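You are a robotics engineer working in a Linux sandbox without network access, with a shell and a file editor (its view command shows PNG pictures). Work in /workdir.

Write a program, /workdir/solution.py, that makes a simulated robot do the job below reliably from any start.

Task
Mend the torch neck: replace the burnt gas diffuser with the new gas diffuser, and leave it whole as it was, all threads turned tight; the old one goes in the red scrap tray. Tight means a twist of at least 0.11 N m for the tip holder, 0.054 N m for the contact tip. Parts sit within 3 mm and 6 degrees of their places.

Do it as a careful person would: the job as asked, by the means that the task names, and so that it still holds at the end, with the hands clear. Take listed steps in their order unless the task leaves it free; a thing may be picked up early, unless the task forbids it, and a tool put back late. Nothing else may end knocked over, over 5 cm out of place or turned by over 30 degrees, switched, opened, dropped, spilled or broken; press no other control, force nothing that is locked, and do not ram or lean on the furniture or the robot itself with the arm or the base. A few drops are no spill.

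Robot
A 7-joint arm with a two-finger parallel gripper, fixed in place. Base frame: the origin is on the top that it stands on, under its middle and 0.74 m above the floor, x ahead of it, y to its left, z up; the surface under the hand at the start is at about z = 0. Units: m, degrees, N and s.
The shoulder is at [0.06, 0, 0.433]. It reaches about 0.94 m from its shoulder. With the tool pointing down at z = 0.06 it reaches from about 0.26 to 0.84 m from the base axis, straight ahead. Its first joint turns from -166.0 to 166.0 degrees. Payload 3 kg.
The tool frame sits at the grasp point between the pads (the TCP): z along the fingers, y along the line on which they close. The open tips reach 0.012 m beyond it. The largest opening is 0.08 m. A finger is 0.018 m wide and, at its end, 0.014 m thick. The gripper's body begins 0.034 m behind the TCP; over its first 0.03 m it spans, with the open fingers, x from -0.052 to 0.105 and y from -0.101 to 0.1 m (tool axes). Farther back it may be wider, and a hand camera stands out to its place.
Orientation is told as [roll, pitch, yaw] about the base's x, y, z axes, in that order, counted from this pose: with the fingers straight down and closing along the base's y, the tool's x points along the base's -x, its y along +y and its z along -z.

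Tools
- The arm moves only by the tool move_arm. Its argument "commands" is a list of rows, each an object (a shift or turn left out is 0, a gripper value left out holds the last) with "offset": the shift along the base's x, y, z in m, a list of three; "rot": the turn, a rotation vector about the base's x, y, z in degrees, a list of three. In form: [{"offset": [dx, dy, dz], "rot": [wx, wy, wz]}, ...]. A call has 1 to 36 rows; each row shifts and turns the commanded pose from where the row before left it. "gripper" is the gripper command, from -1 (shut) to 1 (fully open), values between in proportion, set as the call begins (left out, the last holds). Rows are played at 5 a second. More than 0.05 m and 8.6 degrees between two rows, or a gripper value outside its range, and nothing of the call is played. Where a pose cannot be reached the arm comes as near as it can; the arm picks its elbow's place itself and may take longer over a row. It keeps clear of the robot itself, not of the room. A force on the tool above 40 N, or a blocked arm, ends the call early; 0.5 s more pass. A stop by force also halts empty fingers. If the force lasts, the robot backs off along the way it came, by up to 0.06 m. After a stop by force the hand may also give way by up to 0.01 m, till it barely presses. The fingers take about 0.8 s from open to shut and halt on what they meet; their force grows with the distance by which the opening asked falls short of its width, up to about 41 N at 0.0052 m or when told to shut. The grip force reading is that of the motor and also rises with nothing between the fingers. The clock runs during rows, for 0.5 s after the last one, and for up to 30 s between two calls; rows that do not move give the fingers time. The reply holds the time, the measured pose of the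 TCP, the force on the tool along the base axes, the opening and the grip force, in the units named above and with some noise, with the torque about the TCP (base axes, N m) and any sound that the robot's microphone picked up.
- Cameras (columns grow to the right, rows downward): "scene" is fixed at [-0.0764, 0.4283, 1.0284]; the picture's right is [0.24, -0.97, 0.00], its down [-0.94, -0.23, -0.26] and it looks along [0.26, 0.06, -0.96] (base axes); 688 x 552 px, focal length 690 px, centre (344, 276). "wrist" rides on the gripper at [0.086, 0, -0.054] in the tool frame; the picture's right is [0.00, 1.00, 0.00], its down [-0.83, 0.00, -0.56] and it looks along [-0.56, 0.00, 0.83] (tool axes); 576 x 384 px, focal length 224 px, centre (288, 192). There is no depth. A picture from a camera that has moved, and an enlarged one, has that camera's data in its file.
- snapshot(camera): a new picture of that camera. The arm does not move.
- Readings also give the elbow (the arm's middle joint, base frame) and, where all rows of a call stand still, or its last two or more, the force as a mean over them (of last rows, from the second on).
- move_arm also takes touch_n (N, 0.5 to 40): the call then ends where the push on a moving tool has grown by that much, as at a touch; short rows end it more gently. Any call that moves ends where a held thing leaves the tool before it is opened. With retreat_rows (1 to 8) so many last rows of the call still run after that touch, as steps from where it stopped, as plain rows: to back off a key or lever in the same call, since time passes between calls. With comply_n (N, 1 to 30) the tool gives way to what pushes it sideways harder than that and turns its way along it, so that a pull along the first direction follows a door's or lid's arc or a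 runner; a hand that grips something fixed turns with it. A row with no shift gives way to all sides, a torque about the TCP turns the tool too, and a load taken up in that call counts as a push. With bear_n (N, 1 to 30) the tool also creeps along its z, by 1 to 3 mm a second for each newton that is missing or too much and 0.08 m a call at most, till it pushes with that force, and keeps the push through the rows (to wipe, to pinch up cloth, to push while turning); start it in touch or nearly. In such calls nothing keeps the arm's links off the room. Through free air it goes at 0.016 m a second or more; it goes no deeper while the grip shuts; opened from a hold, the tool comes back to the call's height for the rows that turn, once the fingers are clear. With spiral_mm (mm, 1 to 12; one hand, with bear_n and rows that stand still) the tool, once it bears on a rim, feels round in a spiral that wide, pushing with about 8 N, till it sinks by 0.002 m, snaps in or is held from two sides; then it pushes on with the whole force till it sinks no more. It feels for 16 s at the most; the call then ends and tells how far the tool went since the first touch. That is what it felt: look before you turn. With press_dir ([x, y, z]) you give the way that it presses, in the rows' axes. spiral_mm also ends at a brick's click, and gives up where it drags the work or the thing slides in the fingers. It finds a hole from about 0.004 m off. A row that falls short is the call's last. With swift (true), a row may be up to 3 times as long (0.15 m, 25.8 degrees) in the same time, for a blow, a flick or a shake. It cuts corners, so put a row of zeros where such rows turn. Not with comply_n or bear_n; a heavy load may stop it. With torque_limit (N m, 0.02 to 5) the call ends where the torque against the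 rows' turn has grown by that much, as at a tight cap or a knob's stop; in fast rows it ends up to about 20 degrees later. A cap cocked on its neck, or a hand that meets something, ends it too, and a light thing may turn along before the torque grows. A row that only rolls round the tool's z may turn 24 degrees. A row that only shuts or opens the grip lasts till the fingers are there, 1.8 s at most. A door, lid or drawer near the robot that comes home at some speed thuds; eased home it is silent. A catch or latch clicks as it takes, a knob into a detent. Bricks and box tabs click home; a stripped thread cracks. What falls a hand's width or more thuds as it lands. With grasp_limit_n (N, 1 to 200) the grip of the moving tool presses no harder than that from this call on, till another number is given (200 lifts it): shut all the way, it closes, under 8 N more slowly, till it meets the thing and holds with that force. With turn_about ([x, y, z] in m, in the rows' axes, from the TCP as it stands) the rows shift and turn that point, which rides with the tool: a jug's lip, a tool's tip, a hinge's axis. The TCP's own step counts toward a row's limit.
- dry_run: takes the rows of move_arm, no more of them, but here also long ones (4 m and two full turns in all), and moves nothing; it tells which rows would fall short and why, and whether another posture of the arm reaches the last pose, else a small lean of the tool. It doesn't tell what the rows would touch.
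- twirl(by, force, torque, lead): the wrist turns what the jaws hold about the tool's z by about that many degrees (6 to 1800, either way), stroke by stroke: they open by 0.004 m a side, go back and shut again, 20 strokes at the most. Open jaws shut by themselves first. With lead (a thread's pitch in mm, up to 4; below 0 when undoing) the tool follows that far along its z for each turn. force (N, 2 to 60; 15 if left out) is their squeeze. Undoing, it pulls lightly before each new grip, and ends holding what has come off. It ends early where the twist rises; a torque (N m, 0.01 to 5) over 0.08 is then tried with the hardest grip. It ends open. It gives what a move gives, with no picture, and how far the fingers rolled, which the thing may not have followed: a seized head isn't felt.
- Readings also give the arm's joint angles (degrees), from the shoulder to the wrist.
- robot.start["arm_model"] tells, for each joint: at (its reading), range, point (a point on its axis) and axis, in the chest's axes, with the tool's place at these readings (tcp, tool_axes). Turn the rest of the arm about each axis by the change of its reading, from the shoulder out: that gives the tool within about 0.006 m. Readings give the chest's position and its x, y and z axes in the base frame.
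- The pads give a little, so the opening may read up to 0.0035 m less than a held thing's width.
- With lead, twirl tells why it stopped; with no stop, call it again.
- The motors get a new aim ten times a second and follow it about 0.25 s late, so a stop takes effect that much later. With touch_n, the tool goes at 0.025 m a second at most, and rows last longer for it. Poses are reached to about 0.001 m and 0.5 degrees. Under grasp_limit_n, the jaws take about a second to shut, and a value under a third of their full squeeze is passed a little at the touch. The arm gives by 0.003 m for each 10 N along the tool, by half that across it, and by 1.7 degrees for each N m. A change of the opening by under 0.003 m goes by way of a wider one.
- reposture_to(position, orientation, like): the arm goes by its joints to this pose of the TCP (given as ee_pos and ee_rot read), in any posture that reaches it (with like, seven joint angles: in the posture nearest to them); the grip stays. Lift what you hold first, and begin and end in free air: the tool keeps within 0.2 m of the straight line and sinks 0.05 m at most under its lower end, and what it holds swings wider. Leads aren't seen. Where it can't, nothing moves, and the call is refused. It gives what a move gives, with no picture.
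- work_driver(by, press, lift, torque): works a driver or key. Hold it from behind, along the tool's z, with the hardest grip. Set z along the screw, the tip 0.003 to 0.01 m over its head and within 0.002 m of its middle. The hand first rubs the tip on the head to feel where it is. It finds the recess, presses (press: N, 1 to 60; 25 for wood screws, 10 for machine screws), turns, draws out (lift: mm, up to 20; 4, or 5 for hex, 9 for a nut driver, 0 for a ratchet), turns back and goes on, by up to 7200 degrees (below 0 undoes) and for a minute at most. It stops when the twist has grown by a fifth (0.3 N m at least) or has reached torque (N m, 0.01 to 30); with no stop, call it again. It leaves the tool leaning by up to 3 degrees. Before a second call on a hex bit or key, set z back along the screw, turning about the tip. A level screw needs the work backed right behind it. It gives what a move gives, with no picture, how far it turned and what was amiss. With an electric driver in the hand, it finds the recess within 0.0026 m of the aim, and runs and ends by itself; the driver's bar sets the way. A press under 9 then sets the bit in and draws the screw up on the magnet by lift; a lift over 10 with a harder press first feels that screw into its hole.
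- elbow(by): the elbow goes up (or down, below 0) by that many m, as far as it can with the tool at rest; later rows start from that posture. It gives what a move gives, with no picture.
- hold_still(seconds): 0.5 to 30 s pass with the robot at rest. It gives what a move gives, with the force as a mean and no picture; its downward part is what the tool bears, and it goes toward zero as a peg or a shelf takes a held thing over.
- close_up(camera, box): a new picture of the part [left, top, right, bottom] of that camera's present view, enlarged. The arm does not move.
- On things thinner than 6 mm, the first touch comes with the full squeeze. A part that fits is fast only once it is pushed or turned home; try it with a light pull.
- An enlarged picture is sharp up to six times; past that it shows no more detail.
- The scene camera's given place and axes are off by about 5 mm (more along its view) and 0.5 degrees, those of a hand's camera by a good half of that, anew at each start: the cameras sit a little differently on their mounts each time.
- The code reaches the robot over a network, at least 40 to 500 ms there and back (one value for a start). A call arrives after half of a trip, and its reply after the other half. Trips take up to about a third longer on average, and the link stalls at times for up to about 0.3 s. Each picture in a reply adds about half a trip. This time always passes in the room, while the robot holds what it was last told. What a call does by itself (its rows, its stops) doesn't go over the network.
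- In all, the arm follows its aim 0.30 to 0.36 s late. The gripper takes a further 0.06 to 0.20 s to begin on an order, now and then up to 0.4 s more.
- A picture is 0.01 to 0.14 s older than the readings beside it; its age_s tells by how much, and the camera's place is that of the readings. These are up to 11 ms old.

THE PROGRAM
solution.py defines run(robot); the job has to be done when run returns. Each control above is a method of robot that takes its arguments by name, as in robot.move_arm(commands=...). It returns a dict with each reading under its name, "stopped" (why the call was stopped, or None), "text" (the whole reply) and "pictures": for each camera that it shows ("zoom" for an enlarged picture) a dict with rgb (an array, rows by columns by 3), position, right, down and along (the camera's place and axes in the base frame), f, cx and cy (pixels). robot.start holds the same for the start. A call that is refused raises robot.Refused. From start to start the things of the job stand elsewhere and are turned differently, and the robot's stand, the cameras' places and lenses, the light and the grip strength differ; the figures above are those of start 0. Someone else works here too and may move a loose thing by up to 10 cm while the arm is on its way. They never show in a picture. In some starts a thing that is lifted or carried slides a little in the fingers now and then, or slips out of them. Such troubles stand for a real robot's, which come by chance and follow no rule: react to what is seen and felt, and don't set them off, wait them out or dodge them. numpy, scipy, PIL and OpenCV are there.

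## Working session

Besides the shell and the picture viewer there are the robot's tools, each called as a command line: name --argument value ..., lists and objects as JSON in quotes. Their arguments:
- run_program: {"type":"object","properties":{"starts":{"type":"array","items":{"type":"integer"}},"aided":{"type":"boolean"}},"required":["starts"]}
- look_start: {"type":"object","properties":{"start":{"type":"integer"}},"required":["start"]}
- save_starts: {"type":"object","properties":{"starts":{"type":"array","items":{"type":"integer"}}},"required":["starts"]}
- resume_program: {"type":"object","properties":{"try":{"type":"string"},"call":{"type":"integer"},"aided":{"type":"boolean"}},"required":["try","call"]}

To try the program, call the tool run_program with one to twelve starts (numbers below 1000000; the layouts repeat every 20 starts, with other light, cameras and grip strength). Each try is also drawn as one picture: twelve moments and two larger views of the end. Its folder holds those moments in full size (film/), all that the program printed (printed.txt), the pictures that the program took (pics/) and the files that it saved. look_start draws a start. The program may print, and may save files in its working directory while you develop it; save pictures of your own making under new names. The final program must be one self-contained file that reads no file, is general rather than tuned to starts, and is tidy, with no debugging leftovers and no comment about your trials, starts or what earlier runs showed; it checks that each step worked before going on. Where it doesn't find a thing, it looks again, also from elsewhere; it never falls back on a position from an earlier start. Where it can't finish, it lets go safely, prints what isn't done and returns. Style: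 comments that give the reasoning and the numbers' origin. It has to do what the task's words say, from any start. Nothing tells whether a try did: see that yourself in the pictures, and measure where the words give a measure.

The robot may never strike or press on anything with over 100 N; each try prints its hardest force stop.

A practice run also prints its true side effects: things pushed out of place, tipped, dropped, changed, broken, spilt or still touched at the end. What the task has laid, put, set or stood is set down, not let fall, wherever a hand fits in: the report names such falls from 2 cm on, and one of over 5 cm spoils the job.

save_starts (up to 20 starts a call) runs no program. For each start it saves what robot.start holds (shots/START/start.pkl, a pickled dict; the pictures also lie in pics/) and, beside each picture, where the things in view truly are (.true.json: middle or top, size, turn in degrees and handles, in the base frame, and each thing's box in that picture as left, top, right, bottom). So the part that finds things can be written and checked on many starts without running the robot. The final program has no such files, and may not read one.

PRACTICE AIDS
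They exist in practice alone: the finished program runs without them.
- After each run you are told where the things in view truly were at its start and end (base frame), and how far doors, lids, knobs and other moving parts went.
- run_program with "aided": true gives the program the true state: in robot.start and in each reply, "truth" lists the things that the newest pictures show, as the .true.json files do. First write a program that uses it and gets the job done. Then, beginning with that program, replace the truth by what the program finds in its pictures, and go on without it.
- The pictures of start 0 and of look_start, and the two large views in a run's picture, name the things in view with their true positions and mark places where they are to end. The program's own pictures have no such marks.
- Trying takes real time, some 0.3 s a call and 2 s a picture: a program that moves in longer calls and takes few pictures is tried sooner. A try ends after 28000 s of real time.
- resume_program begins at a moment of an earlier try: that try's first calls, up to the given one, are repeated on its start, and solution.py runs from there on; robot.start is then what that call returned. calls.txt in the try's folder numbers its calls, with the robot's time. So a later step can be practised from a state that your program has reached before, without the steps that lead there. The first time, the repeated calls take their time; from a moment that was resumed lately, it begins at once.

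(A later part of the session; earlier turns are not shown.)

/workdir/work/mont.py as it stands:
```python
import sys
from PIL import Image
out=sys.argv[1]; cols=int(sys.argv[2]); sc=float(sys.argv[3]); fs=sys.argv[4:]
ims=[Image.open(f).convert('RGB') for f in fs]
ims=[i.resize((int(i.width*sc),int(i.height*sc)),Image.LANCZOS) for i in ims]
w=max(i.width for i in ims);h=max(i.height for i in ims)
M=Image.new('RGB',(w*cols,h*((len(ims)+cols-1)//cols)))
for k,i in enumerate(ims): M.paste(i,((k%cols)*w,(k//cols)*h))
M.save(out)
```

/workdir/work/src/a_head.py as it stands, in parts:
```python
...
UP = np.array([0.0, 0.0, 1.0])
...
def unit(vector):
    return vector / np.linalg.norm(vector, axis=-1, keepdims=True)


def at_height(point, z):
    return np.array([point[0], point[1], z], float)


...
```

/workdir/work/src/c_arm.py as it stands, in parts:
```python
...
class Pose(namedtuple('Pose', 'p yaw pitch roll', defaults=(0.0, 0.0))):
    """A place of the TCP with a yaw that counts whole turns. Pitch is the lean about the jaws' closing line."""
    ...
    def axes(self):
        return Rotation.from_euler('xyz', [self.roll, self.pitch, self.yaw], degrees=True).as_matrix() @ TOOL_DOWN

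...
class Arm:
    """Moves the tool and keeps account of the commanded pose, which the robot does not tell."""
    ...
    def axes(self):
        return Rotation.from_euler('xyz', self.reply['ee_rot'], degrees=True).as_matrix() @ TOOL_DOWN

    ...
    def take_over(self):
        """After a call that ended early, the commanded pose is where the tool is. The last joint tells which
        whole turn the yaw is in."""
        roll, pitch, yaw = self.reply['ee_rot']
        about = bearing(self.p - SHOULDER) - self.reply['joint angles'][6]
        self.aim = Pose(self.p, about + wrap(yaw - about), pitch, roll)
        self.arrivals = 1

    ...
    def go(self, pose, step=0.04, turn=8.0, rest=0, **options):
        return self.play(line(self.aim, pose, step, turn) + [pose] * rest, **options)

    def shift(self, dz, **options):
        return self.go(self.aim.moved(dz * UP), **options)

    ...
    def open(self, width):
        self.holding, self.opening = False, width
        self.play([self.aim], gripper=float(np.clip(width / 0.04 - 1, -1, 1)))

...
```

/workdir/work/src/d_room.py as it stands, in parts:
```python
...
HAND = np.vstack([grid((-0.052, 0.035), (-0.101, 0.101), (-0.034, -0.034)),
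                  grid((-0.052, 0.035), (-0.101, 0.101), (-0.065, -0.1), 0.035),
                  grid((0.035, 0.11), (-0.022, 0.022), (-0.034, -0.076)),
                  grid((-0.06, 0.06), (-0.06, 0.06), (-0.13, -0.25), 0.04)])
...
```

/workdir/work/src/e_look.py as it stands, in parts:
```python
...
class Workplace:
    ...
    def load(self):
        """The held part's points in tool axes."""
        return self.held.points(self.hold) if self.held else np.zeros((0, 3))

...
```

View /workdir/work/a.png

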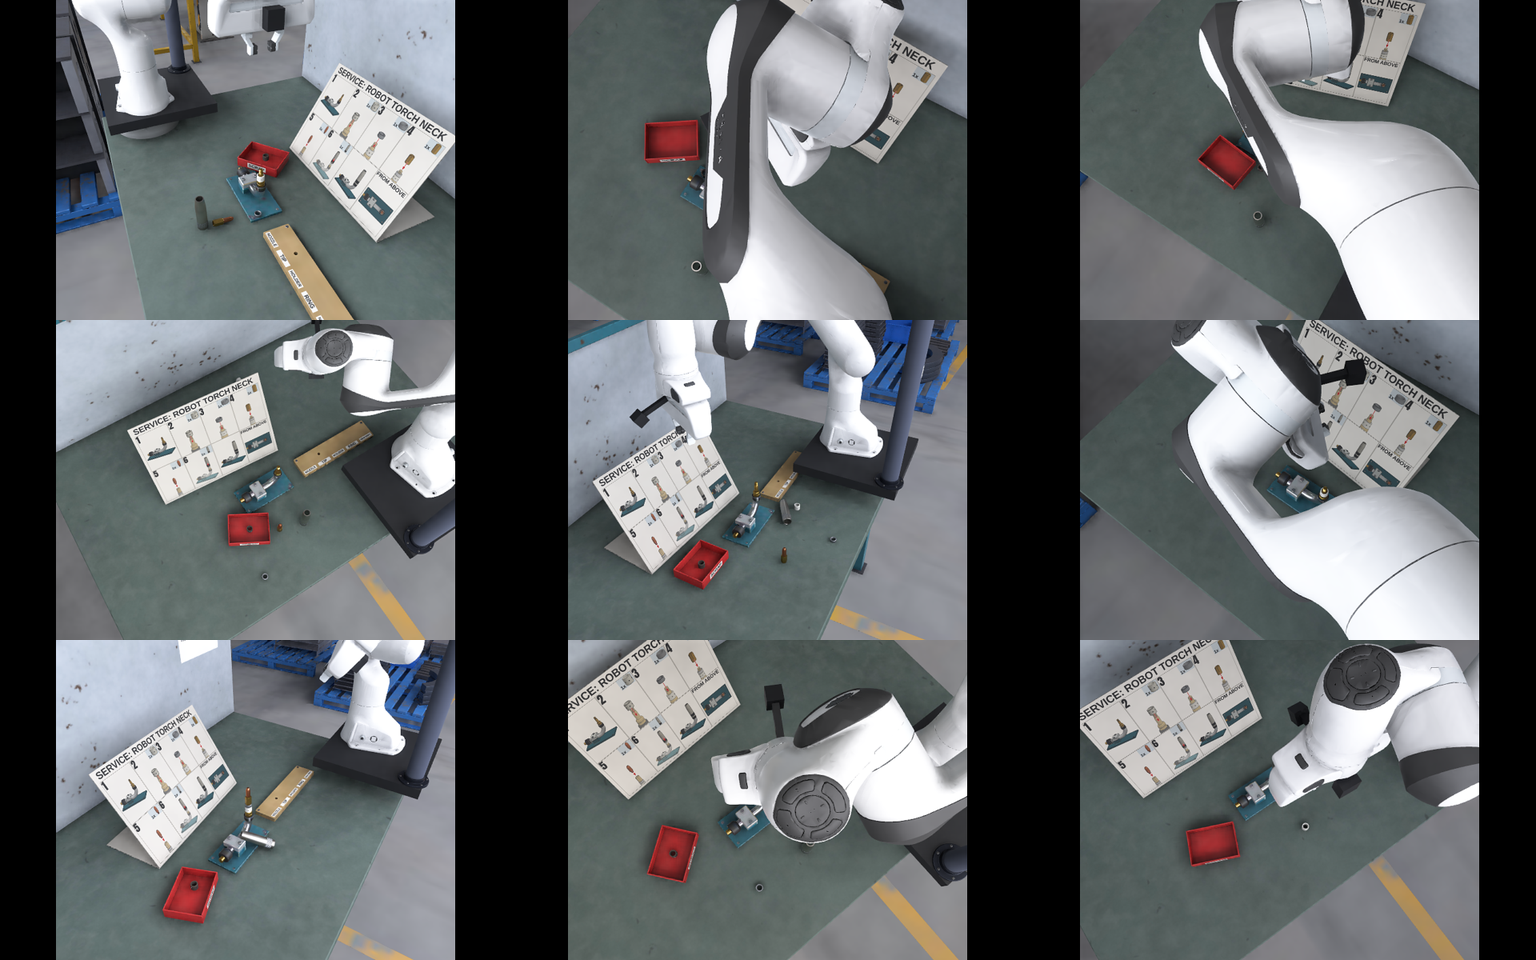

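```bash
cd /workdir && for r in runs/02[2-9]_* runs/030_*; do [ -f $r/trace.txt ] || continue; grep -n -B3 -A6 "the held thing left the tool; " $r/trace.txt | grep -v "twist\|torque" | cut -c1-210 | sed "s|^|$(basename $r) |" | head -40; done | head -220
```

```text
025_start12 19-     seen tip holder True [0.0185 0.5928 0.    ]  err [-0.5 -0.2  0. ] scores [0.73, 0.32] 
025_start12 20-[89 t=199.5] take_from_torch:spatter ring
025_start12 21-[96 t=216.1] park:spatter ring
025_start12 22:    ! 98 move_arm {} 221.1 [-0.0415, 0.3502, 0.038] [0.1, 0.0, -119.8] F [0.4, 1.1, 0.3] Tz -0.02 w 0.0002 stopped in row 11: the held thing left the tool; the commanded pose is thud []
025_start12 23-   TROUBLE in park it slipped out of the fingers
025_start12 24-[101 t=227.6] search:spatter ring
025_start12 25-     seen spatter ring True [-0.0051  0.365   0.    ]  err [-1.1  1.  -0.5] scores [0.7, 0.38] 
025_start12 26-[105 t=234.6] take_from_torch:burnt diffuser
025_start12 27-     inhand burnt diffuser [ 0.1  0.2 -0. ] tilt 0 w 0.0182 250.3
025_start12 28-[112 t=252.6] scrap:burnt diffuser
025_start4 64-     seen nozzle True [0.0841 0.4794 0.    ]  err [ 0.1 -0.6 -0.5] scores [0.79, 0.28] 
025_start4 65-     inhand nozzle [-1.5  1.3 38.6] tilt 0 w 0.0086 452.5
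025_start4 66-[224 t=452.5] thread_on:nozzle
025_start4 67:    ! 226 move_arm {} 454.4 [0.0846, 0.4796, 0.1103] [-0.1, -0.1, 152.6] F [-0.7, 0.7, 0.0] Tz -0.02 w 0.0 stopped in row 1: the held thing left the tool; the commanded pose is   []
025_start4 68-   TROUBLE in thread_on it slipped out of the fingers
025_start4 69-[229 t=461.1] search:nozzle
025_start4 70-     seen nozzle True [0.0821 0.4788 0.    ]  err [-0.9 -0.2 -0.5] scores [0.91, 0.14] 
025_start4 71-[233 t=464.1] take_from_bench:nozzle
025_start4 72-     seen nozzle True [0.0824 0.478  0.    ]  err [-0.6 -1.  -0.5] scores [0.79, 0.27] 
025_start4 73-     inhand nozzle [ 0.   0.  -0.5] tilt 0 w 0.0267 498.7
028_start19 26-[100 t=202.2 pic19] take_from_torch:spatter ring
028_start19 27-     grip [0.4531, 0.3258, 0.1292] [0.0, 0.1, -164.1]
028_start19 28-[108 t=218.8 pic19] park:spatter ring
028_start19 29:    ! 110 move_arm {} 222.9 [0.3359, 0.5776, 0.1955] [0.3, -0.5, -164.2] F [0.0, 0.1, -0.6] Tz -0.02 w 0.0 stopped in row 11: the held thing left the tool; the commanded pose is thud []
028_start19 30-   TROUBLE in park it slipped out of the fingers []
028_start19 31-[113 t=229.7 pic19] search:spatter ring
028_start19 32-     seen spatter ring True [0.4032 0.4519 0.    ]  err [ 0.2  1.9 -0.5] S66 tw60 b147 L33 
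028_start19 33-[117 t=232.3 pic21] take_from_torch:burnt diffuser
028_start19 34-     grip [0.4545, 0.3258, 0.1148] [-0.1, 0.0, -164.8]
028_start19 35-[125 t=248.9 pic21] scrap:burnt diffuser
028_start8 20-[64 t=144.5 pic15] take_from_torch:tip holder
028_start8 21-[70 t=154.0 pic15] unscrew:tip holder
028_start8 22-[98 t=215.4 pic15] park:tip holder
028_start8 23:    ! 100 move_arm {} 219.9 [-0.147, 0.4524, 0.2021] [0.3, 0.4, -119.4] F [-0.1, 0.3, 0.1] Tz 0.01 w 0.0 stopped in row 10: the held thing left the tool; the commanded pose is thud []
028_start8 24-   TROUBLE in park it slipped out of the fingers []
028_start8 25-[103 t=227.4 pic15] search:tip holder
028_start8 26-   MOVED tip holder [0.09, 0.55, 0.138] [-0.037, 0.516, 0.009] 95 231.2
028_start8 27-     seen tip holder True [-0.05    0.5143  0.0086] [0.9732 0.2299 0.    ] err [-0.4  1.3 -0.4] S41 L59 tw45 b90 S29 L29 S21 L30 S14 L33 S27 L60 tw49 b90 S8 L26 S14 L45 S15 L43 S16 L34 S14 L34 S40 L60 tw54 b
028_start8 28-[129 t=269.1 pic37] take_from_torch:spatter ring
028_start8 29-     grip [0.0907, 0.5521, 0.1306] [-0.1, 0.1, 75.2]
030_start0 70-[241 t=519.3 pic59] screw_on:tip holder
030_start0 71-[241 t=519.3 pic59] thread_on:tip holder
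030_start0 72-   SLID tip holder [  2.4 -16.7  46. ] tilt 0 w 0.0 521.9
030_start0 73:    ! 243 move_arm {} 521.9 [0.0529, 0.4101, 0.0708] [-0.3, 0.1, 105.2] F [-0.2, 0.6, -0.5] Tz 0.01 w 0.0 stopped in row 1: the held thing left the tool; the commanded pose is   []
030_start0 74-   TROUBLE in thread_on it slipped out of the fingers []
030_start0 75-   TROUBLE in screw_on it slipped out of the fingers []
030_start0 76-[246 t=529.0 pic59] search:tip holder
030_start0 77-     seen tip holder True [0.0711 0.4104 0.    ]  err [ 1.1 -1.6  0. ] S64 tw56 b134 L19 S23 L37 S20 L42 S19 L43 S20 L40 S22 L36 S14 L34 S12 L28 S64 tw56 b138 L22 S22 L31 S26 L31 S23 L32 S25 L32 S18 L43 S21 
030_start0 78-[271 t=568.6 pic80] take_from_bench:tip holder
030_start0 79-     seen tip holder True [0.0705 0.4104 0.    ]  err [ 0.5 -1.6  0. ] S72 tw34 b100 L36 
030_start2 8-     grip [0.5504, 0.1895, 0.1527] [-0.3, 0.0, 149.7]
030_start2 9-    ! 39 move_arm {} 74.7 [0.55, 0.1903, 0.1645] [-0.3, 0.0, 149.7] F [0.6, -0.7, -1.2] Tz 0.02 w 0.0266  pop []
030_start2 10-   SLID nozzle [ 1.4 -0.8 82. ] tilt 2 w 0.0 77.4
030_start2 11:    ! 40 move_arm {} 77.4 [0.5477, 0.19, 0.2452] [-0.4, 0.1, 149.8] F [0.8, -0.2, -0.4] Tz -0.01 w 0.0 stopped in row 10: the held thing left the tool; the commanded pose is  []
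030_start2 12-   TROUBLE in take_from_torch it slipped out of the fingers []
030_start2 13-[43 t=84.8 pic15] search:nozzle
030_start2 14-     seen nozzle True [0.5492 0.1892 0.0972]  err [ 0.2 -1.8  2.7] 0.60 
030_start2 15-     seen nozzle True [0.5492 0.1892 0.0972]  err [ 0.2 -1.8  2.7]  
030_start2 16-[47 t=86.6 pic17] take_from_torch:nozzle
030_start2 17-     grip [0.5495, 0.189, 0.1686] [0.2, 0.1, 149.7]
030_start2 --
030_start2 23-[64 t=118.4 pic20] take_from_torch:tip holder
030_start2 24-[70 t=136.6 pic20] unscrew:tip holder
030_start2 25-   SLID tip holder [-54.3 109.6 184.8] tilt 95 w 0.0 222.8
030_start2 26:    ! 109 move_arm {} 222.8 [0.5495, 0.1872, 0.2081] [-0.2, 0.1, -149.5] F [-0.3, 0.1, -0.3] Tz 0.02 w 0.0 stopped in row 4: the held thing left the tool; the commanded pose is  thud []
030_start2 27-   TROUBLE in take_from_torch it slipped out of the fingers []
030_start2 28-[112 t=230.1 pic20] search:tip holder
030_start2 29-   MOVED contact tip [0.55, 0.19, 0.161] [0.56, 0.09, 0.007] 95 231.9
030_start2 30-     seen tip holder False [0.5512 0.1883 0.1813]  err None 0.25 0.26 ([0.56, 0.067, 0.009], 95)
030_start2 31-     seen tip holder True [0.558  0.0525 0.0086] [-0.0166  0.9999  0.    ] err [-2.2 -1.5 -0.4] S40 L47 tw66 b253? S33 L60 tw53 b122 S29 L47 tw57 b260? S36 L41 S34 L46 tw65 b259? S41 L43 S36 L64 tw53 b101 S3
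030_start2 32-[149 t=280.2 pic49] take_from_torch:spatter ring
030_start4 18-[71 t=184.8 pic32] unscrew:tip holder
030_start4 19-[108 t=267.6 pic32] park:tip holder
030_start4 20-    ! 109 dry_run {} None None None F None Tz 0 w None   ['would fall short: row 11 (row 11: joint 3, 7 at its end (1 is at the shoulder); short by 0.013 m and 1.0 degrees; another posture of the arm reaches
030_start4 21:    ! 111 move_arm {} 272.3 [0.3809, 0.4205, 0.1782] [-0.4, -0.6, -140.9] F [0.6, -1.1, 0.0] Tz 0.01 w 0.0001 stopped in row 9: the held thing left the tool; the commanded pose is  thud []
030_start4 22-   TROUBLE in park it slipped out of the fingers []
030_start4 23-[114 t=279.5 pic32] search:tip holder
030_start4 24-   MOVED tip holder [0.24, 0.5, 0.138] [0.294, 0.506, 0.01] 98 282.4
030_start4 25-     seen tip holder True [0.2915 0.4939 0.0086] [0.1305 0.9914 0.    ] err [-0.8  0.8 -1.4] S27 L35 S31 L36 S28 L31 S26 L33 S23 L68 tw55 b142 ([0.294, 0.506, 0.01], 98)
030_start4 26-[122 t=282.4 pic38] take_from_torch:spatter ring
030_start4 27-     grip [0.2381, 0.4999, 0.1304] [0.0, 0.1, -134.9]
```

```bash
cd /workdir && for r in runs/025_* runs/028_* runs/030_*; do echo "$(basename $r): $(grep -h 'SLID\|MOVED' $r/trace.txt | grep -v 'contact tip' | awk '{printf "%s | ", $0}' | sed 's/  */ /g' | cut -c1-600)"; done
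```

```text
025_start1: 
025_start10: 
025_start11: 
025_start12: 
025_start14:  SLID tip holder [2. 0.2 2.4] tilt 0 w 0.0148 384.5 | 
025_start2:  SLID tip holder [ 0.6 0.5 27.5] tilt 1 w 0.0102 171.6 | SLID tip holder [-1.5 0.1 27.9] tilt 2 w 0.0104 177.2 | SLID spatter ring [ 1.1 -0.2 2.2] tilt 1 w 0.018 194.8 | 
025_start3:  SLID tip holder [ 2.1 -0.2 1.5] tilt 1 w 0.0152 322.1 | SLID nozzle [-5.5 1.2 25.4] tilt 12 w 0.0234 438.3 | SLID nozzle [-20.6 -0.3 17.9] tilt 40 w 0.0231 445.5 | SLID nozzle [-14. -0.4 22.4] tilt 29 w 0.023 455.0 | SLID nozzle [-0.8 1.7 27.1] tilt 5 w 0.0227 460.6 | SLID nozzle [-4.8 0.9 26.8] tilt 10 w 0.0226 470.4 | MOVED gas nozzle [0.16, 0.46, 0.09] [0.095, 0.462, 0.02] 82 476.2 | 
025_start4:  SLID nozzle [ 0.9 -0.2 1.8] tilt 4 w 0.026 72.7 | 
025_start5:  MOVED new gas diffuser [0.347, 0.147, 0.008] [0.415, 0.104, 0.008] 0 279.0 | MOVED new gas diffuser [0.415, 0.104, 0.008] [0.425, 0.098, 0.008] 0 279.0 | 
025_start6: 
025_start8: 
025_start9:  SLID nozzle [ 1.3 -1.6 26.8] tilt 3 w 0.0228 76.7 | 
028_start10: 
028_start11: 
028_start12:  MOVED leaflet [0.508, 0.494, 0.133] [0.521, 0.503, 0.133] 0 416.1 | MOVED leaflet [0.523, 0.505, 0.133] [0.53, 0.513, 0.133] 0 423.4 | 
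028_start15:  MOVED spatter ring [0.09, 0.41, 0.005] [0.117, 0.348, 0.005] 0 331.2 | MOVED spatter ring [0.118, 0.345, 0.005] [0.122, 0.337, 0.005] 0 331.2 | 
028_start16: 
028_start17: 
028_start18:  SLID nozzle [ 1.8 0.6 -0.9] tilt 1 w 0.0268 155.3 | 
028_start19:  SLID nozzle [ 0.1 0.4 -1.4] tilt 2 w 0.0266 79.2 | MOVED new gas diffuser [0.41, 0.17, 0.008] [0.469, 0.195, 0.008] 0 293.0 | MOVED new gas diffuser [0.469, 0.195, 0.008] [0.481, 0.2, 0.008] 0 293.0 | MOVED new gas diffuser [0.481, 0.2, 0.008] [0.502, 0.209, 0.008] 0 293.0 | 
028_start2:  SLID new diffuser [-0.5 0.3 3.8] tilt 0 w 0.018 330.6 | 
028_start3: 
028_start8:  MOVED tip holder [0.09, 0.55, 0.138] [-0.037, 0.516, 0.009] 95 231.2 | 
028_start9: 
030_start0:  SLID nozzle [ 81.8 46.6 203.8] tilt 0 w 0.0 73.3 | SLID new diffuser [-42.2 52.4 181.2] tilt 0 w 0.0 309.8 | SLID tip holder [ 2.4 -16.7 46. ] tilt 0 w 0.0 521.9 | 
030_start1:  SLID nozzle [ 0.2 -0.3 2.2] tilt 0 w 0.0257 132.2 | MOVED tip holder [0.24, 0.5, 0.138] [0.205, 0.449, 0.013] 0 260.1 | SLID new diffuser [-0.3 -0.1 2.4] tilt 0 w 0.0175 428.2 | SLID spatter ring [ 4.1 -68.9 182. ] tilt 0 w 0.0 482.5 | 
030_start14:  MOVED spatter ring [0.19, 0.55, 0.121] [0.113, 0.514, 0.005] 0 240.4 | SLID nozzle [-50.3 -10.3 238.9] tilt 66 w 0.0 557.4 | 
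030_start15:  MOVED burnt gas diffuser [0.19, 0.55, 0.108] [0.075, 0.678, 0.008] 0 266.6 | SLID tip holder [ 56.1 34. 181.2] tilt 0 w 0.0 441.0 | 
030_start16:  SLID nozzle [ 96.8 66. 114.8] tilt 2 w 0.0 73.9 | 
030_start17:  MOVED tip holder [0.24, 0.4, 0.138] [0.375, 0.421, 0.009] 95 216.6 | SLID new diffuser [-40.9 31.8 180. ] tilt 0 w 0.0 352.8 | 
030_start2:  SLID nozzle [ 1.4 -0.8 82. ] tilt 2 w 0.0 77.4 | SLID tip holder [-54.3 109.6 184.8] tilt 95 w 0.0 222.8 | SLID spatter ring [ 95.1 15.6 175.5] tilt 0 w 0.0 330.6 | 
030_start3:  MOVED burnt gas diffuser [0.19, 0.45, 0.108] [0.221, 0.566, 0.016] 0 276.7 | MOVED spatter ring [0.029, 0.61, 0.005] [-0.015, 0.654, 0.005] 0 537.1 | SLID tip holder [ 66.2 18. 184.5] tilt 0 w 0.0 621.0 | 
030_start4:  SLID nozzle [ 4.3 18.3 261.9] tilt 90 w 0.0001 77.3 | MOVED tip holder [0.24, 0.5, 0.138] [0.294, 0.506, 0.01] 98 282.4 | MOVED burnt gas diffuser [0.24, 0.5, 0.108] [0.175, 0.541, 0.008] 180 366.2 | 
030_start5:  MOVED tip holder [0.24, 0.4, 0.138] [0.1, 0.48, 0.013] 0 205.8 | SLID new diffuser [ 291.3 -302.6 185.7] tilt 90 w 0.0002 331.9 | 
030_start6:  MOVED new gas diffuser [0.098, 0.32, 0.008] [0.087, 0.312, 0.008] 0 89.5 | SLID nozzle [ 50.5 122. 259.6] tilt 90 w 0.0 89.5 | 
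030_start7:  SLID nozzle [-0.3 0.4 1.3] tilt 0 w 0.0258 88.0 | MOVED tip holder [0.24, 0.5, 0.138] [0.219, 0.471, 0.021] 0 227.8 | SLID spatter ring [ 78.3 -11.6 183.9] tilt 0 w 0.0003 464.6 | 
```

```bash
cd /workdir && python - <<'E'
from PIL import Image
import glob
a=[('030_start2',(200,0,420,110)),('030_start6',(60,0,300,190)),('030_start16',(220,60,440,230)),('030_start14',(290,0,460,110))]
M=Image.new('RGB',(1500,1100))
for k,(r,b) in enumerate(a):
    im=Image.open(sorted(glob.glob(f'runs/{r}/film/*'))[-1]).convert('RGB'); print(im.size)
    off=(im.width-500)//2 if im.width==640 else 0
    im=im.crop((b[0]+ (0 if k else 0),b[1],b[2]+60,b[3]+20)); s=min(750/im.width,550/im.height)
    M.paste(im.resize((int(im.width*s),int(im.height*s)),Image.LANCZOS),(k%2*750,k//2*550))
M.save('work/a.png')
E
grep -n -B12 -A6 "MOVED leaflet" runs/028_start12/trace.txt | cut -c1-200; cat runs/028_start12/printed.txt
```

```text
(640, 400)
(640, 400)
(640, 400)
(640, 400)
44-    ! 141 move_arm {'touch_n': 3} 334.9 [0.1756, 0.6683, 0.0188] [0.1, -0.4, 160.1] F [0.6, -0.8, 0.9] Tz 0.01 w 0.0179 stopped in row 26: the force on the tool changed by as much as was ask  []
45-     seen burnt diffuser True [0.1753 0.6688 0.004 ]  err [-0.7  0.8  0. ] S76 tw56 b72 L51 tw53 b49 
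46-[145 t=338.6 pic24] take_from_bench:new diffuser
47-     seen new diffuser True [0.316  0.3107 0.    ]  err [-0.   0.7  0. ] S74 tw48 b259 L50 tw45 b255 
48-     grip [0.3141, 0.3126, 0.0138] [0.0, -0.2, 9.8]
49-[155 t=372.3 pic26] thread_on:new diffuser
50-     hold 0.42 slide 0.1 swing 0
51-    ! 159 move_arm {'touch_n': 6} 384.1 [0.2389, 0.4522, 0.1463] [0.0, -0.2, 9.7] F [0.3, -1.5, 0.5] Tz 0.02 w 0.0179 stopped in row 27: the force on the tool changed by as much as was ask  []
52-    ! 160 move_arm {'bear_n': 8, 'spiral_mm': 4} 389.8 [0.2383, 0.4498, 0.1138] [-0.1, 0.1, 9.7] F [0.6, -0.6, -0.2] Tz 0.0 w 0.0179 stopped in row 5: it sank and bears again, or is held from two s
53-    ! 161 move_arm {'touch_n': 6} 391.4 [0.2384, 0.45, 0.1138] [-0.1, 0.1, 9.7] F [-0.6, -0.2, 1.4] Tz 0.0 w 0.0179 stopped in row 3: the force on the tool changed by as much as was aske  []
54-     seen new diffuser True [0.2399 0.451  0.1002]  err [-0.1  1.   0.2] 0.62 
55-[167 t=397.0 pic29] take_from_bench:spatter ring
56:   MOVED leaflet [0.508, 0.494, 0.133] [0.521, 0.503, 0.133] 0 416.1
57-     seen spatter ring True [0.4801 0.1493 0.    ]  err [-0.9  0.3 -0.5] S72 tw46 b149 L50 tw46 b111 
58:   MOVED leaflet [0.523, 0.505, 0.133] [0.53, 0.513, 0.133] 0 423.4
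59-     grip [0.4803, 0.1518, 0.0141] [0.2, 0.2, 19.8]
60-[177 t=429.8 pic31] thread_on:spatter ring
61-     hold 0.50 slide 0.5 swing -0
62-    ! 181 move_arm {'touch_n': 6} 443.3 [0.2408, 0.4531, 0.147] [0.0, 0.1, 19.7] F [0.1, -1.0, 0.5] Tz -0.02 w 0.0181 stopped in row 27: the force on the tool changed by as much as was ask  []
63-    ! 182 move_arm {'bear_n': 8, 'spiral_mm': 4} 448.6 [0.2402, 0.4506, 0.13] [0.1, -0.1, 19.6] F [0.6, -0.3, 0.5] Tz -0.05 w 0.0181 stopped in row 5: it sank and bears again, or is held from two s
64-    ! 183 move_arm {'touch_n': 6} 450.2 [0.2403, 0.4506, 0.13] [0.1, -0.1, 19.6] F [-0.4, -1.6, 0.5] Tz 0.02 w 0.0181 stopped in row 3: the force on the tool changed by as much as was aske  []
The torch is mended and the burnt diffuser is scrapped.
```

View /workdir/work/a.png

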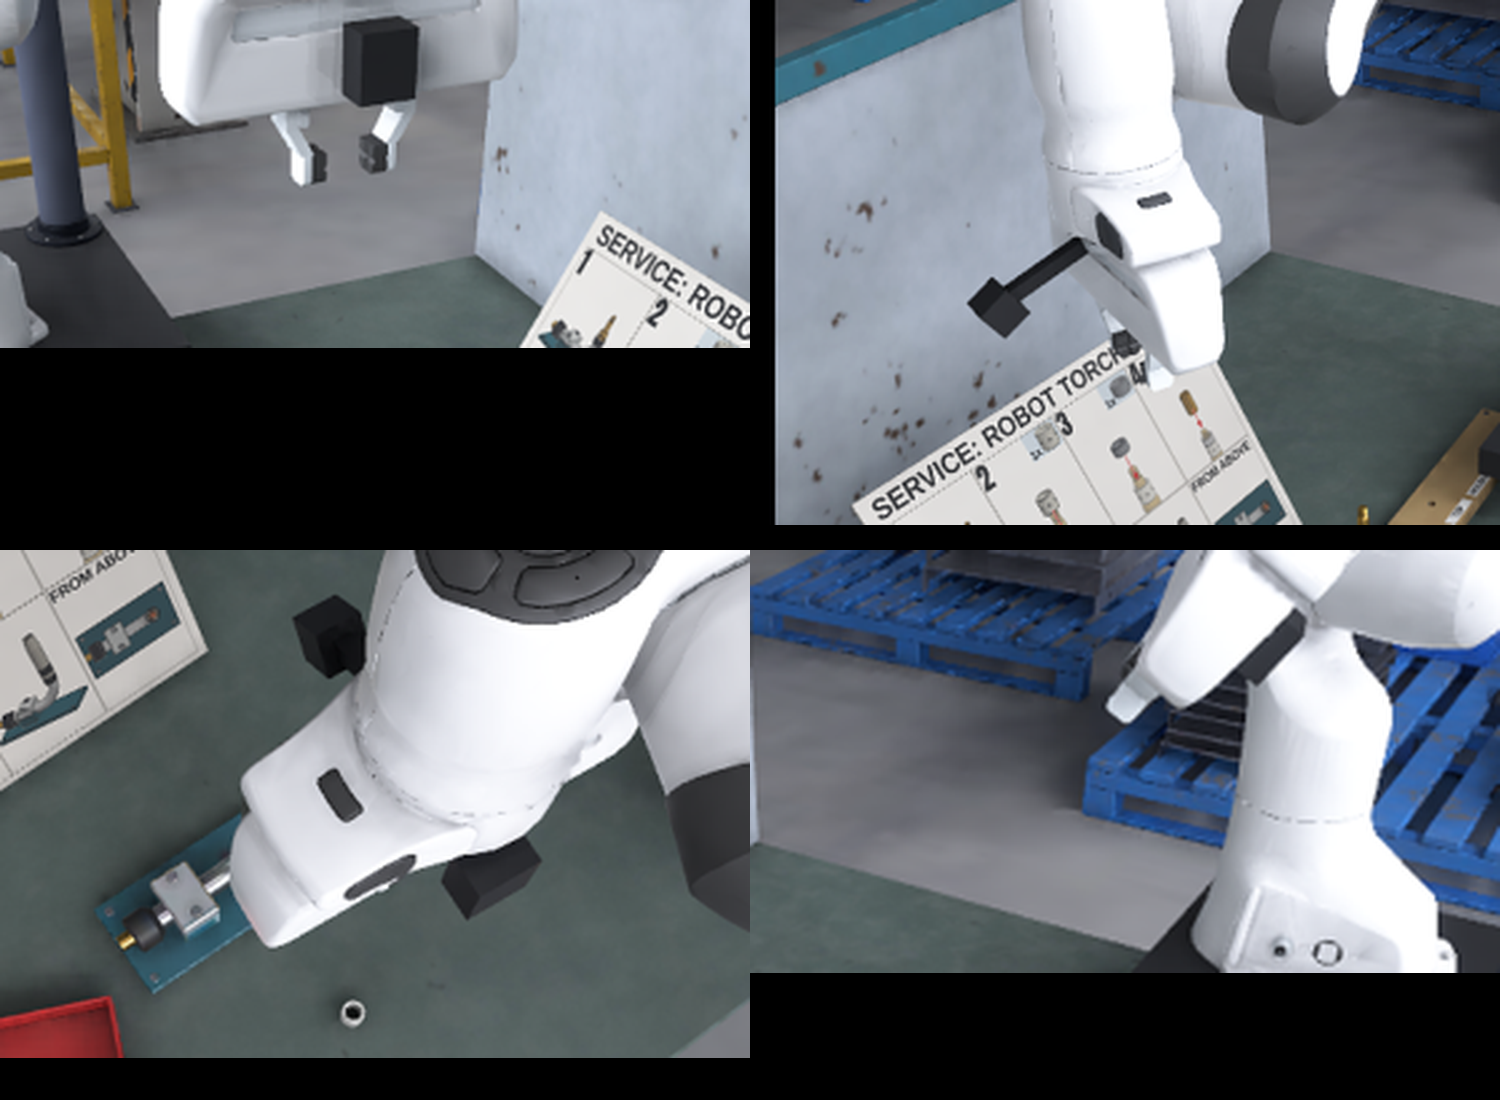

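```bash
cd /workdir && python - <<'E'
import pickle,numpy as np
from scipy.spatial.transform import Rotation as R
for n in range(20):
    s=pickle.load(open(f'shots/{n}/start.pkl','rb'))
    A=R.from_euler('xyz',s['ee_rot'],degrees=True).as_matrix()@np.diag([-1,1,-1.])
    w=s['pictures']['wrist']; c=s['pictures']['scene']
    print(n,((np.array(w['position'])-s['ee_pos'])@A).round(4),(np.array(w['along'])@A).round(2),round(w['f']),w['rgb'].shape,np.round(c['position'],2),np.round(c['along'],2),round(c['f']))
print(s.keys()); print(s['text']); print(s['arm_model'])
E
```

```text
0 [ 0.0855 -0.0001 -0.0533] [-0.56 -0.    0.83] 224 (384, 576, 3) [-0.08  0.43  1.03] [ 0.26  0.06 -0.96] 690
1 [ 0.0867 -0.001  -0.0532] [-0.56  0.    0.83] 224 (384, 576, 3) [0.05 0.67 1.12] [ 0.17 -0.04 -0.98] 602
2 [ 0.0867 -0.0004 -0.0531] [-0.56 -0.    0.83] 224 (384, 576, 3) [ 1.16 -0.1   0.7 ] [-0.71  0.32 -0.62] 622
3 [ 0.0872 -0.0003 -0.0533] [-0.56  0.    0.83] 224 (384, 576, 3) [0.05 0.29 1.04] [ 0.25  0.15 -0.96] 756
4 [ 0.0866 -0.0006 -0.0535] [-0.56  0.    0.83] 224 (384, 576, 3) [-0.08  0.32  1.  ] [ 0.28  0.18 -0.94] 645
5 [ 0.087   0.     -0.0533] [-0.56  0.    0.83] 224 (384, 576, 3) [-0.19  0.75  1.36] [ 0.32 -0.2  -0.92] 758
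6 [ 0.0866  0.0005 -0.0534] [-0.56 -0.    0.83] 224 (384, 576, 3) [-0.31  1.33  0.95] [ 0.36 -0.71 -0.61] 758
7 [ 0.0857  0.0004 -0.0537] [-0.56 -0.    0.83] 224 (384, 576, 3) [-0.11  0.37  1.  ] [ 0.32  0.24 -0.92] 710
8 [ 0.0855  0.0008 -0.0534] [-0.56 -0.    0.83] 224 (384, 576, 3) [-0.19  0.77  1.06] [ 0.17 -0.15 -0.98] 573
9 [ 0.0867 -0.0001 -0.0538] [-0.56 -0.    0.83] 224 (384, 576, 3) [ 0.74 -0.03  1.07] [-0.16 -0.15 -0.98] 590
10 [ 0.0865  0.0009 -0.0533] [-0.56  0.    0.83] 224 (384, 576, 3) [ 1.12 -0.58  0.9 ] [-0.53  0.65 -0.55] 758
11 [ 0.087  -0.0001 -0.0533] [-0.56 -0.    0.83] 224 (384, 576, 3) [-0.04  0.6   1.02] [ 0.17 -0.08 -0.98] 701
12 [ 0.0863  0.0011 -0.0533] [-0.56 -0.    0.83] 224 (384, 576, 3) [-0.06  0.42  0.99] [ 0.33  0.19 -0.92] 711
13 [ 0.0862 -0.0005 -0.054 ] [-0.56 -0.    0.83] 224 (384, 576, 3) [0.68 0.57 1.05] [-0.17 -0.24 -0.96] 652
14 [ 0.0859  0.0004 -0.0534] [-0.56 -0.    0.83] 224 (384, 576, 3) [-0.22  1.15  0.74] [ 0.4  -0.65 -0.64] 604
15 [ 0.0866 -0.0006 -0.0536] [-0.56  0.    0.83] 224 (384, 576, 3) [0.01 0.52 1.15] [ 0.16 -0.02 -0.99] 659
16 [ 0.0867 -0.0005 -0.0536] [-0.56  0.    0.83] 224 (384, 576, 3) [0.47 0.59 1.03] [ 0.05 -0.26 -0.96] 641
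17 [ 0.0868 -0.0001 -0.0532] [-0.56  0.    0.83] 224 (384, 576, 3) [0.02 0.6  1.02] [ 0.22 -0.18 -0.96] 661
18 [ 0.0854 -0.0002 -0.0536] [-0.56  0.    0.83] 224 (384, 576, 3) [0.55 0.55 1.01] [ 0.02 -0.34 -0.94] 758
19 [ 0.0856  0.0005 -0.0534] [-0.56  0.    0.83] 224 (384, 576, 3) [0.31 0.5  1.05] [ 0.21 -0.06 -0.98] 756
dict_keys(['stopped', 'text', 'time_s', 'ee_pos', 'ee_rot', 'force', 'ft_torque', 'grip_width', 'grip_force', 'joint angles', 'elbow', 'chest position', 'chest axes', 'pictures', 'arm_model'])
time_s: 0.0
ee_pos: [0.3958, 0.1589, 0.3655]
ee_rot: [0.0, 0.0, 0.0]
force: [0.1, 0.2, 0.2]
ft_torque: [0.01, 0.01, 0.0]
grip_width: 0.0801
grip_force: 0.0
joint angles: [23.5, -26.2, 1.8, 155.7, 1.1, 50.5, 24.5]
elbow: [0.0009, -0.0259, 0.753]
chest position: [0.0, 0.0, 0.433]
chest axes: [[1.0, 0.0002, 0.0], [-0.0002, 1.0, 0.0], [0.0, 0.0, 1.0]]
{'at': [23.51, -26.21, 1.85, 155.66, 1.06, 50.54, 24.49], 'range': [[-164.0, 164.0], [-99.0, 99.0], [-164.0, 164.0], [6.0, 174.0], [-164.0, 164.0], [-33.0, 179.0], [-209.0, 119.0]], 'point': [[0.06, 0.0, 0.0], [0.06, 0.0, 0.0], [-0.068, -0.0557, 0.2835], [-0.0012, -0.0237, 0.32], [0.3156, 0.1223, 0.1396], [0.3156, 0.1223, 0.1396], [0.3957, 0.1588, 0.0326]], 'axis': [[0.0, 0.0, 1.0], [-0.399, 0.917, 0.0], [-0.405, -0.1762, 0.8972], [-0.4253, 0.9049, -0.0142], [0.7025, 0.3202, -0.6355], [-0.4147, 0.91, 0.0], [0.0, 0.0, -1.0]], 'slides': [False, False, False, False, False, False, False], 'tcp': [0.3957, 0.1588, -0.0674], 'tool_axes': [[-1.0, -0.0003, 0.0], [-0.0003, 1.0, 0.0], [0.0, 0.0, -1.0]]}
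```

```bash
cd /workdir && python work/mont.py work/a.png 5 0.45 $(for s in $(seq 0 19); do ls shots/$s/pics/*scene.png | head -1; done)
```

```text
(no output)
```

View /workdir/work/a.png

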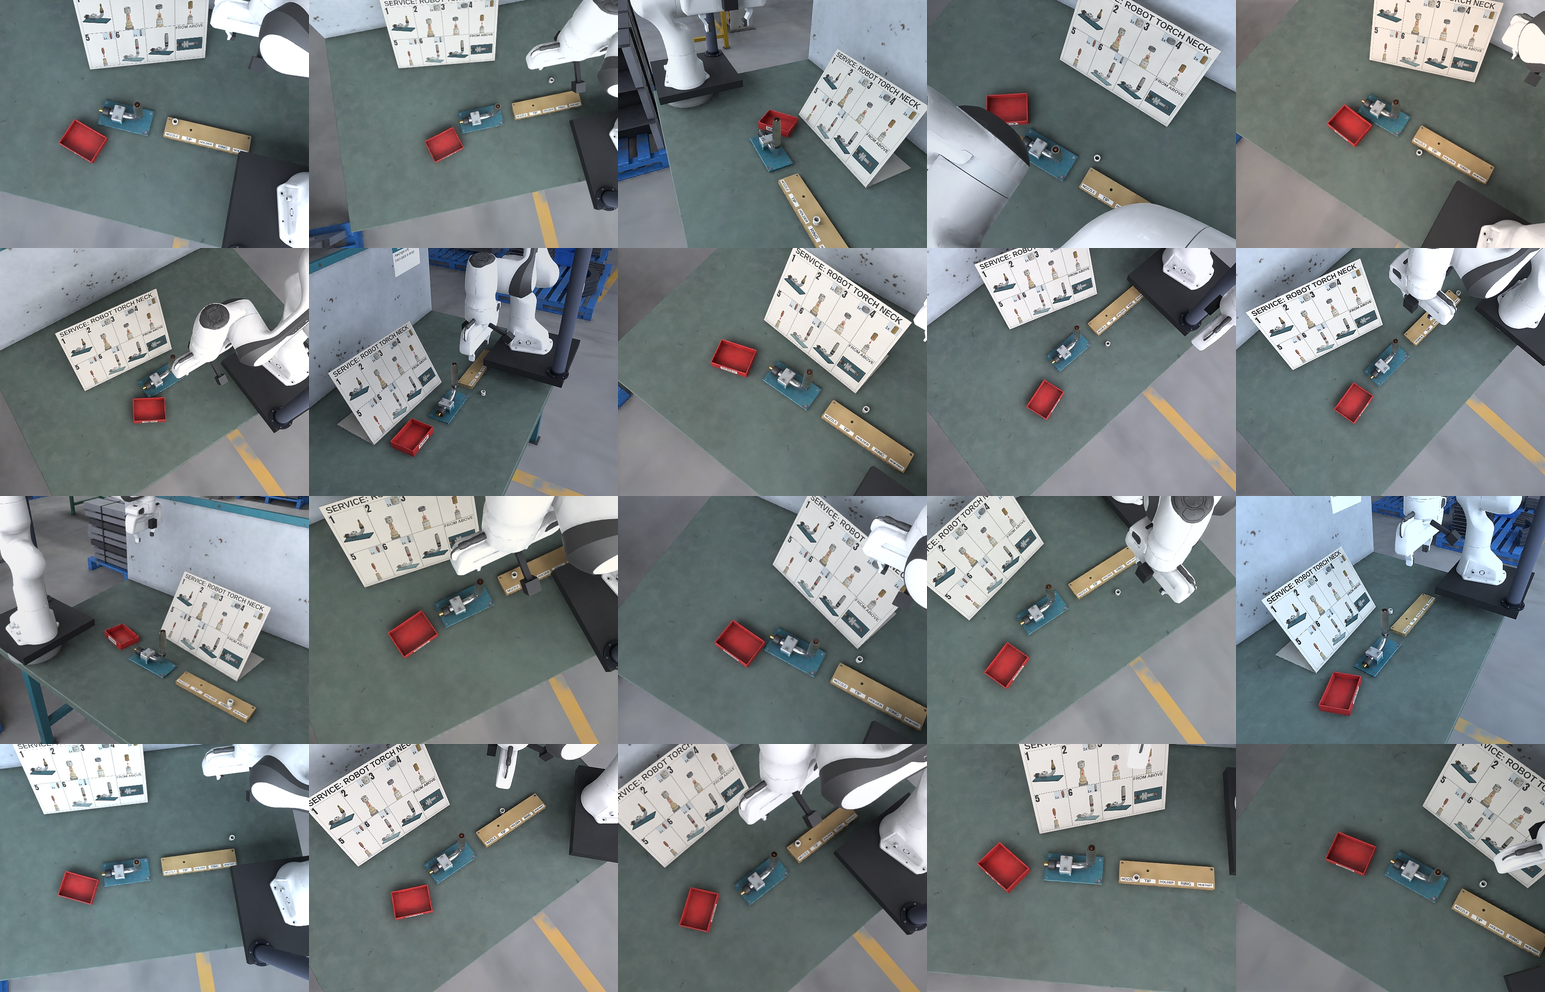

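```bash
cd /workdir/work && cat src/a_head.py src/c_arm.py src/d_room.py > ../solution.py && cat >> ../solution.py <<'E'

import json
def run(robot):
    arm = Arm(robot); cam = np.array(robot.start['pictures']['scene']['position']); log=[]
    def to(p, A):
        for _ in range(3):
            rv = Rotation.from_matrix(A @ arm.axes.T).as_rotvec(degrees=True); d = p - arm.p
            n = int(max(np.linalg.norm(rv) / 8, np.linalg.norm(d) / .04)) + 1
            arm.reply = robot.move_arm(commands=[{'offset': (d / n).tolist(), 'rot': (rv / n).tolist()}] * min(n, 34) + [{}])
            if np.linalg.norm(d) < .003 and np.linalg.norm(rv) < 1: break
    p = np.array([0.62, 0.06, 0.30]); v = unit(p + [-.03, 0, .06] - cam); z = unit(-UP + v[2] * v)
    y0 = np.cross(z, v)
    arm.open(0.03)
    for a in (0, -90, 0, 45, 90, 135, 180):
        x = v * np.cos(np.radians(a)) + np.cross(-z, v) * np.sin(np.radians(a)); A = np.column_stack([x, np.cross(z, x), z])
        to(p, A)
        s = robot.snapshot(camera='scene')['pictures']['scene']
        B = np.array([s['right'], s['down'], s['along']]); l = B @ (arm.p - 0.08 * arm.axes[:, 2] - cam); u, w = s['cx'] + s['f'] * l[0] / l[2], s['cy'] + s['f'] * l[1] / l[2]
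        robot.close_up(camera='scene', box=[int(u - 150), int(max(w - 120, 0)), int(u + 150), int(w + 120)])
        log.append(dict(p=arm.p.tolist(), A=arm.axes.tolist())); print(a, arm.p, arm.reply['ee_rot'], arm.reply['joint angles'])
    json.dump(log, open('hand.json', 'w'))
    arm.take_over()
    spot = np.array([0.60, 0.0, 0.15])
    for yaw, pitch, roll in [(180, 35, 0), (180, 45, 0), (180, 55, 0), (180, 65, 0), (180, 75, 0), (180, 85, 0), (90, 0, 20), (90, 0, 35), (0, -20, 0), (0, -30, 0), (0, -45, 0)]:
        try:
            arm.go(Pose(spot, yaw, pitch, roll), rest=1)
            low = -(HAND @ arm.axes[2]).min()
            arm.go(arm.aim.at_height(max(low, 0.02) + 0.012), rest=1)
            t = arm.go(arm.aim.at_height(-0.005), step=0.002, touch_n=3)
            F = np.array(arm.reply['force']); print(yaw, pitch, roll, t, arm.p, arm.reply['ee_rot'], 'model', round(low, 4), 'F', F, arm.reply['ft_torque'])
            arm.go(arm.aim.at_height(0.15))
        except Trouble as e:
            print(yaw, pitch, roll, 'trouble', e, arm.p, arm.reply['ee_rot']); arm.shift(0.08)
E
```

```text
(no output)
```

run_program --starts '[2]' --aided true

```text
start 2: the program ran to its end; ended at 100 s after 62 calls; force stops 0; side effects: none; picture: runs/031_start2/film.png
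truly, at the start (base frame, m): new gas diffuser middle [0.817, 0.187, 0.022], turned -7.0 degrees; gas nozzle middle [0.55, 0.19, 0.133], turned 0.0 degrees; red scrap tray top [0.38, 0.278, 0.004], turned 39.0 degrees
truly, at the end (base frame, m): new gas diffuser middle [0.817, 0.187, 0.022], turned -7.0 degrees; contact tip middle [0.55, 0.19, 0.161], turned 0.0 degrees; gas nozzle middle [0.55, 0.19, 0.133], turned 0.0 degrees; scrap tray middle [0.38, 0.278, 0.015], turned 39.0 degrees
0 [0.6209 0.0593 0.3001] [0.0, -30.0, -15.8] [0.4, 8.5, 1.5, 136.7, -56.6, 10.7, 71.4]
-90 [0.6206 0.0593 0.2996] [30.1, -0.2, -106.0] [68.2, 16.7, -59.5, 141.7, 1.6, 2.8, 117.6]
0 [0.6195 0.0597 0.2996] [-0.1, -30.0, -16.0] [56.3, 12.5, -51.8, 140.7, -25.9, 4.2, 49.0]
45 [0.6196 0.0597 0.3005] [-22.4, -20.5, 33.5] [45.5, 10.5, -42.5, 139.5, -37.6, 5.7, 12.5]
90 [0.6201 0.0598 0.3006] [-30.4, -0.2, 74.3] [36.1, 9.6, -33.8, 138.7, -44.6, 6.2, -26.9]
135 [0.619  0.06   0.3001] [-22.5, 20.8, 114.8] [28.4, 8.9, -26.3, 138.3, -48.7, 7.5, -68.6]
180 [0.6197 0.0602 0.2993] [0.1, 30.2, 164.0] [21.7, 8.7, -19.5, 137.7, -51.4, 8.5, -111.5]
180 35 0 trouble the arm fell short [0.6008 0.0009 0.1379] [0.0, 34.9, -179.9]
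180 45 0 trouble the arm fell short [ 0.6017 -0.002   0.1938] [-0.2, 38.8, 179.9]
180 55 0 trouble the arm fell short [ 0.6014 -0.0032  0.2413] [0.0, 42.5, -179.8]
180 65 0 trouble the arm fell short [ 6.048e-01 -5.000e-04  2.854e-01] [0.1, 46.6, -179.7]
180 75 0 trouble the arm fell short [ 6.055e-01 -6.000e-04  3.324e-01] [0.3, 50.9, -179.6]
180 85 0 trouble the arm fell short [ 0.608  -0.0008  0.3767] [0.2, 55.6, -179.7]
90 0 20 True [ 0.598  -0.0016  0.0214] [19.8, 0.1, 89.9] model 0.0023 F [-0.6 -0.1  0.4] [0.0, -0.02, 0.03]
90 0 35 True [0.6001 0.0012 0.0269] [35.2, -0.1, 89.7] model 0.0306 F [-1.6  0.8  2.1] [-0.01, 0.04, -0.02]
0 -20 0 True [ 0.5993 -0.001   0.0146] [-0.1, -19.9, 0.1] model 0.0055 F [0.7 0.1 1. ] [-0.01, -0.02, 0.01]
0 -30 0 True [ 0.6002 -0.      0.0153] [0.0, -30.1, 0.1] model 0.026 F [0.7 0.7 1.6] [0.0, -0.03, 0.03]
0 -45 0 True [ 6.024e-01 -2.000e-04  3.130e-02] [0.0, -44.1, 0.1] model 0.0538 F [-0.2 -0.2 -0.4] [-0.02, 0.06, -0.03]
```

```bash
cd /workdir && sed -n 28,45p runs/031_start2/calls.txt | cut -c1-400; ls runs/031_start2/pics; python work/mont.py work/a.png 3 0.75 $(ls runs/031_start2/pics/*zoom.png | sed -n '1,2p;4,7p')
```

```text
28 32.8 s snapshot
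29 33.1 s close_up
30 36.0 s move_arm
31 37.6 s move_arm
32 38.9 s move_arm
33 40.0 s move_arm
34 41.3 s move_arm
35 42.5 s move_arm
36 43.8 s move_arm
37 45.1 s move_arm
38 46.6 s move_arm
39 47.9 s move_arm
40 49.3 s move_arm
41 50.6 s move_arm
42 52.1 s move_arm
43 56.9 s move_arm
44 58.6 s move_arm
45 60.8 s move_arm
000_scene.json
000_scene.png
000_wrist.json
000_wrist.png
005_scene.json
005_scene.png
006_zoom.json
006_zoom.png
010_scene.json
010_scene.png
011_zoom.json
011_zoom.png
015_scene.json
015_scene.png
016_zoom.json
016_zoom.png
019_scene.json
019_scene.png
020_zoom.json
020_zoom.png
023_scene.json
023_scene.png
024_zoom.json
024_zoom.png
027_scene.json
027_scene.png
028_zoom.json
028_zoom.png
031_scene.json
031_scene.png
032_zoom.json
032_zoom.png
```

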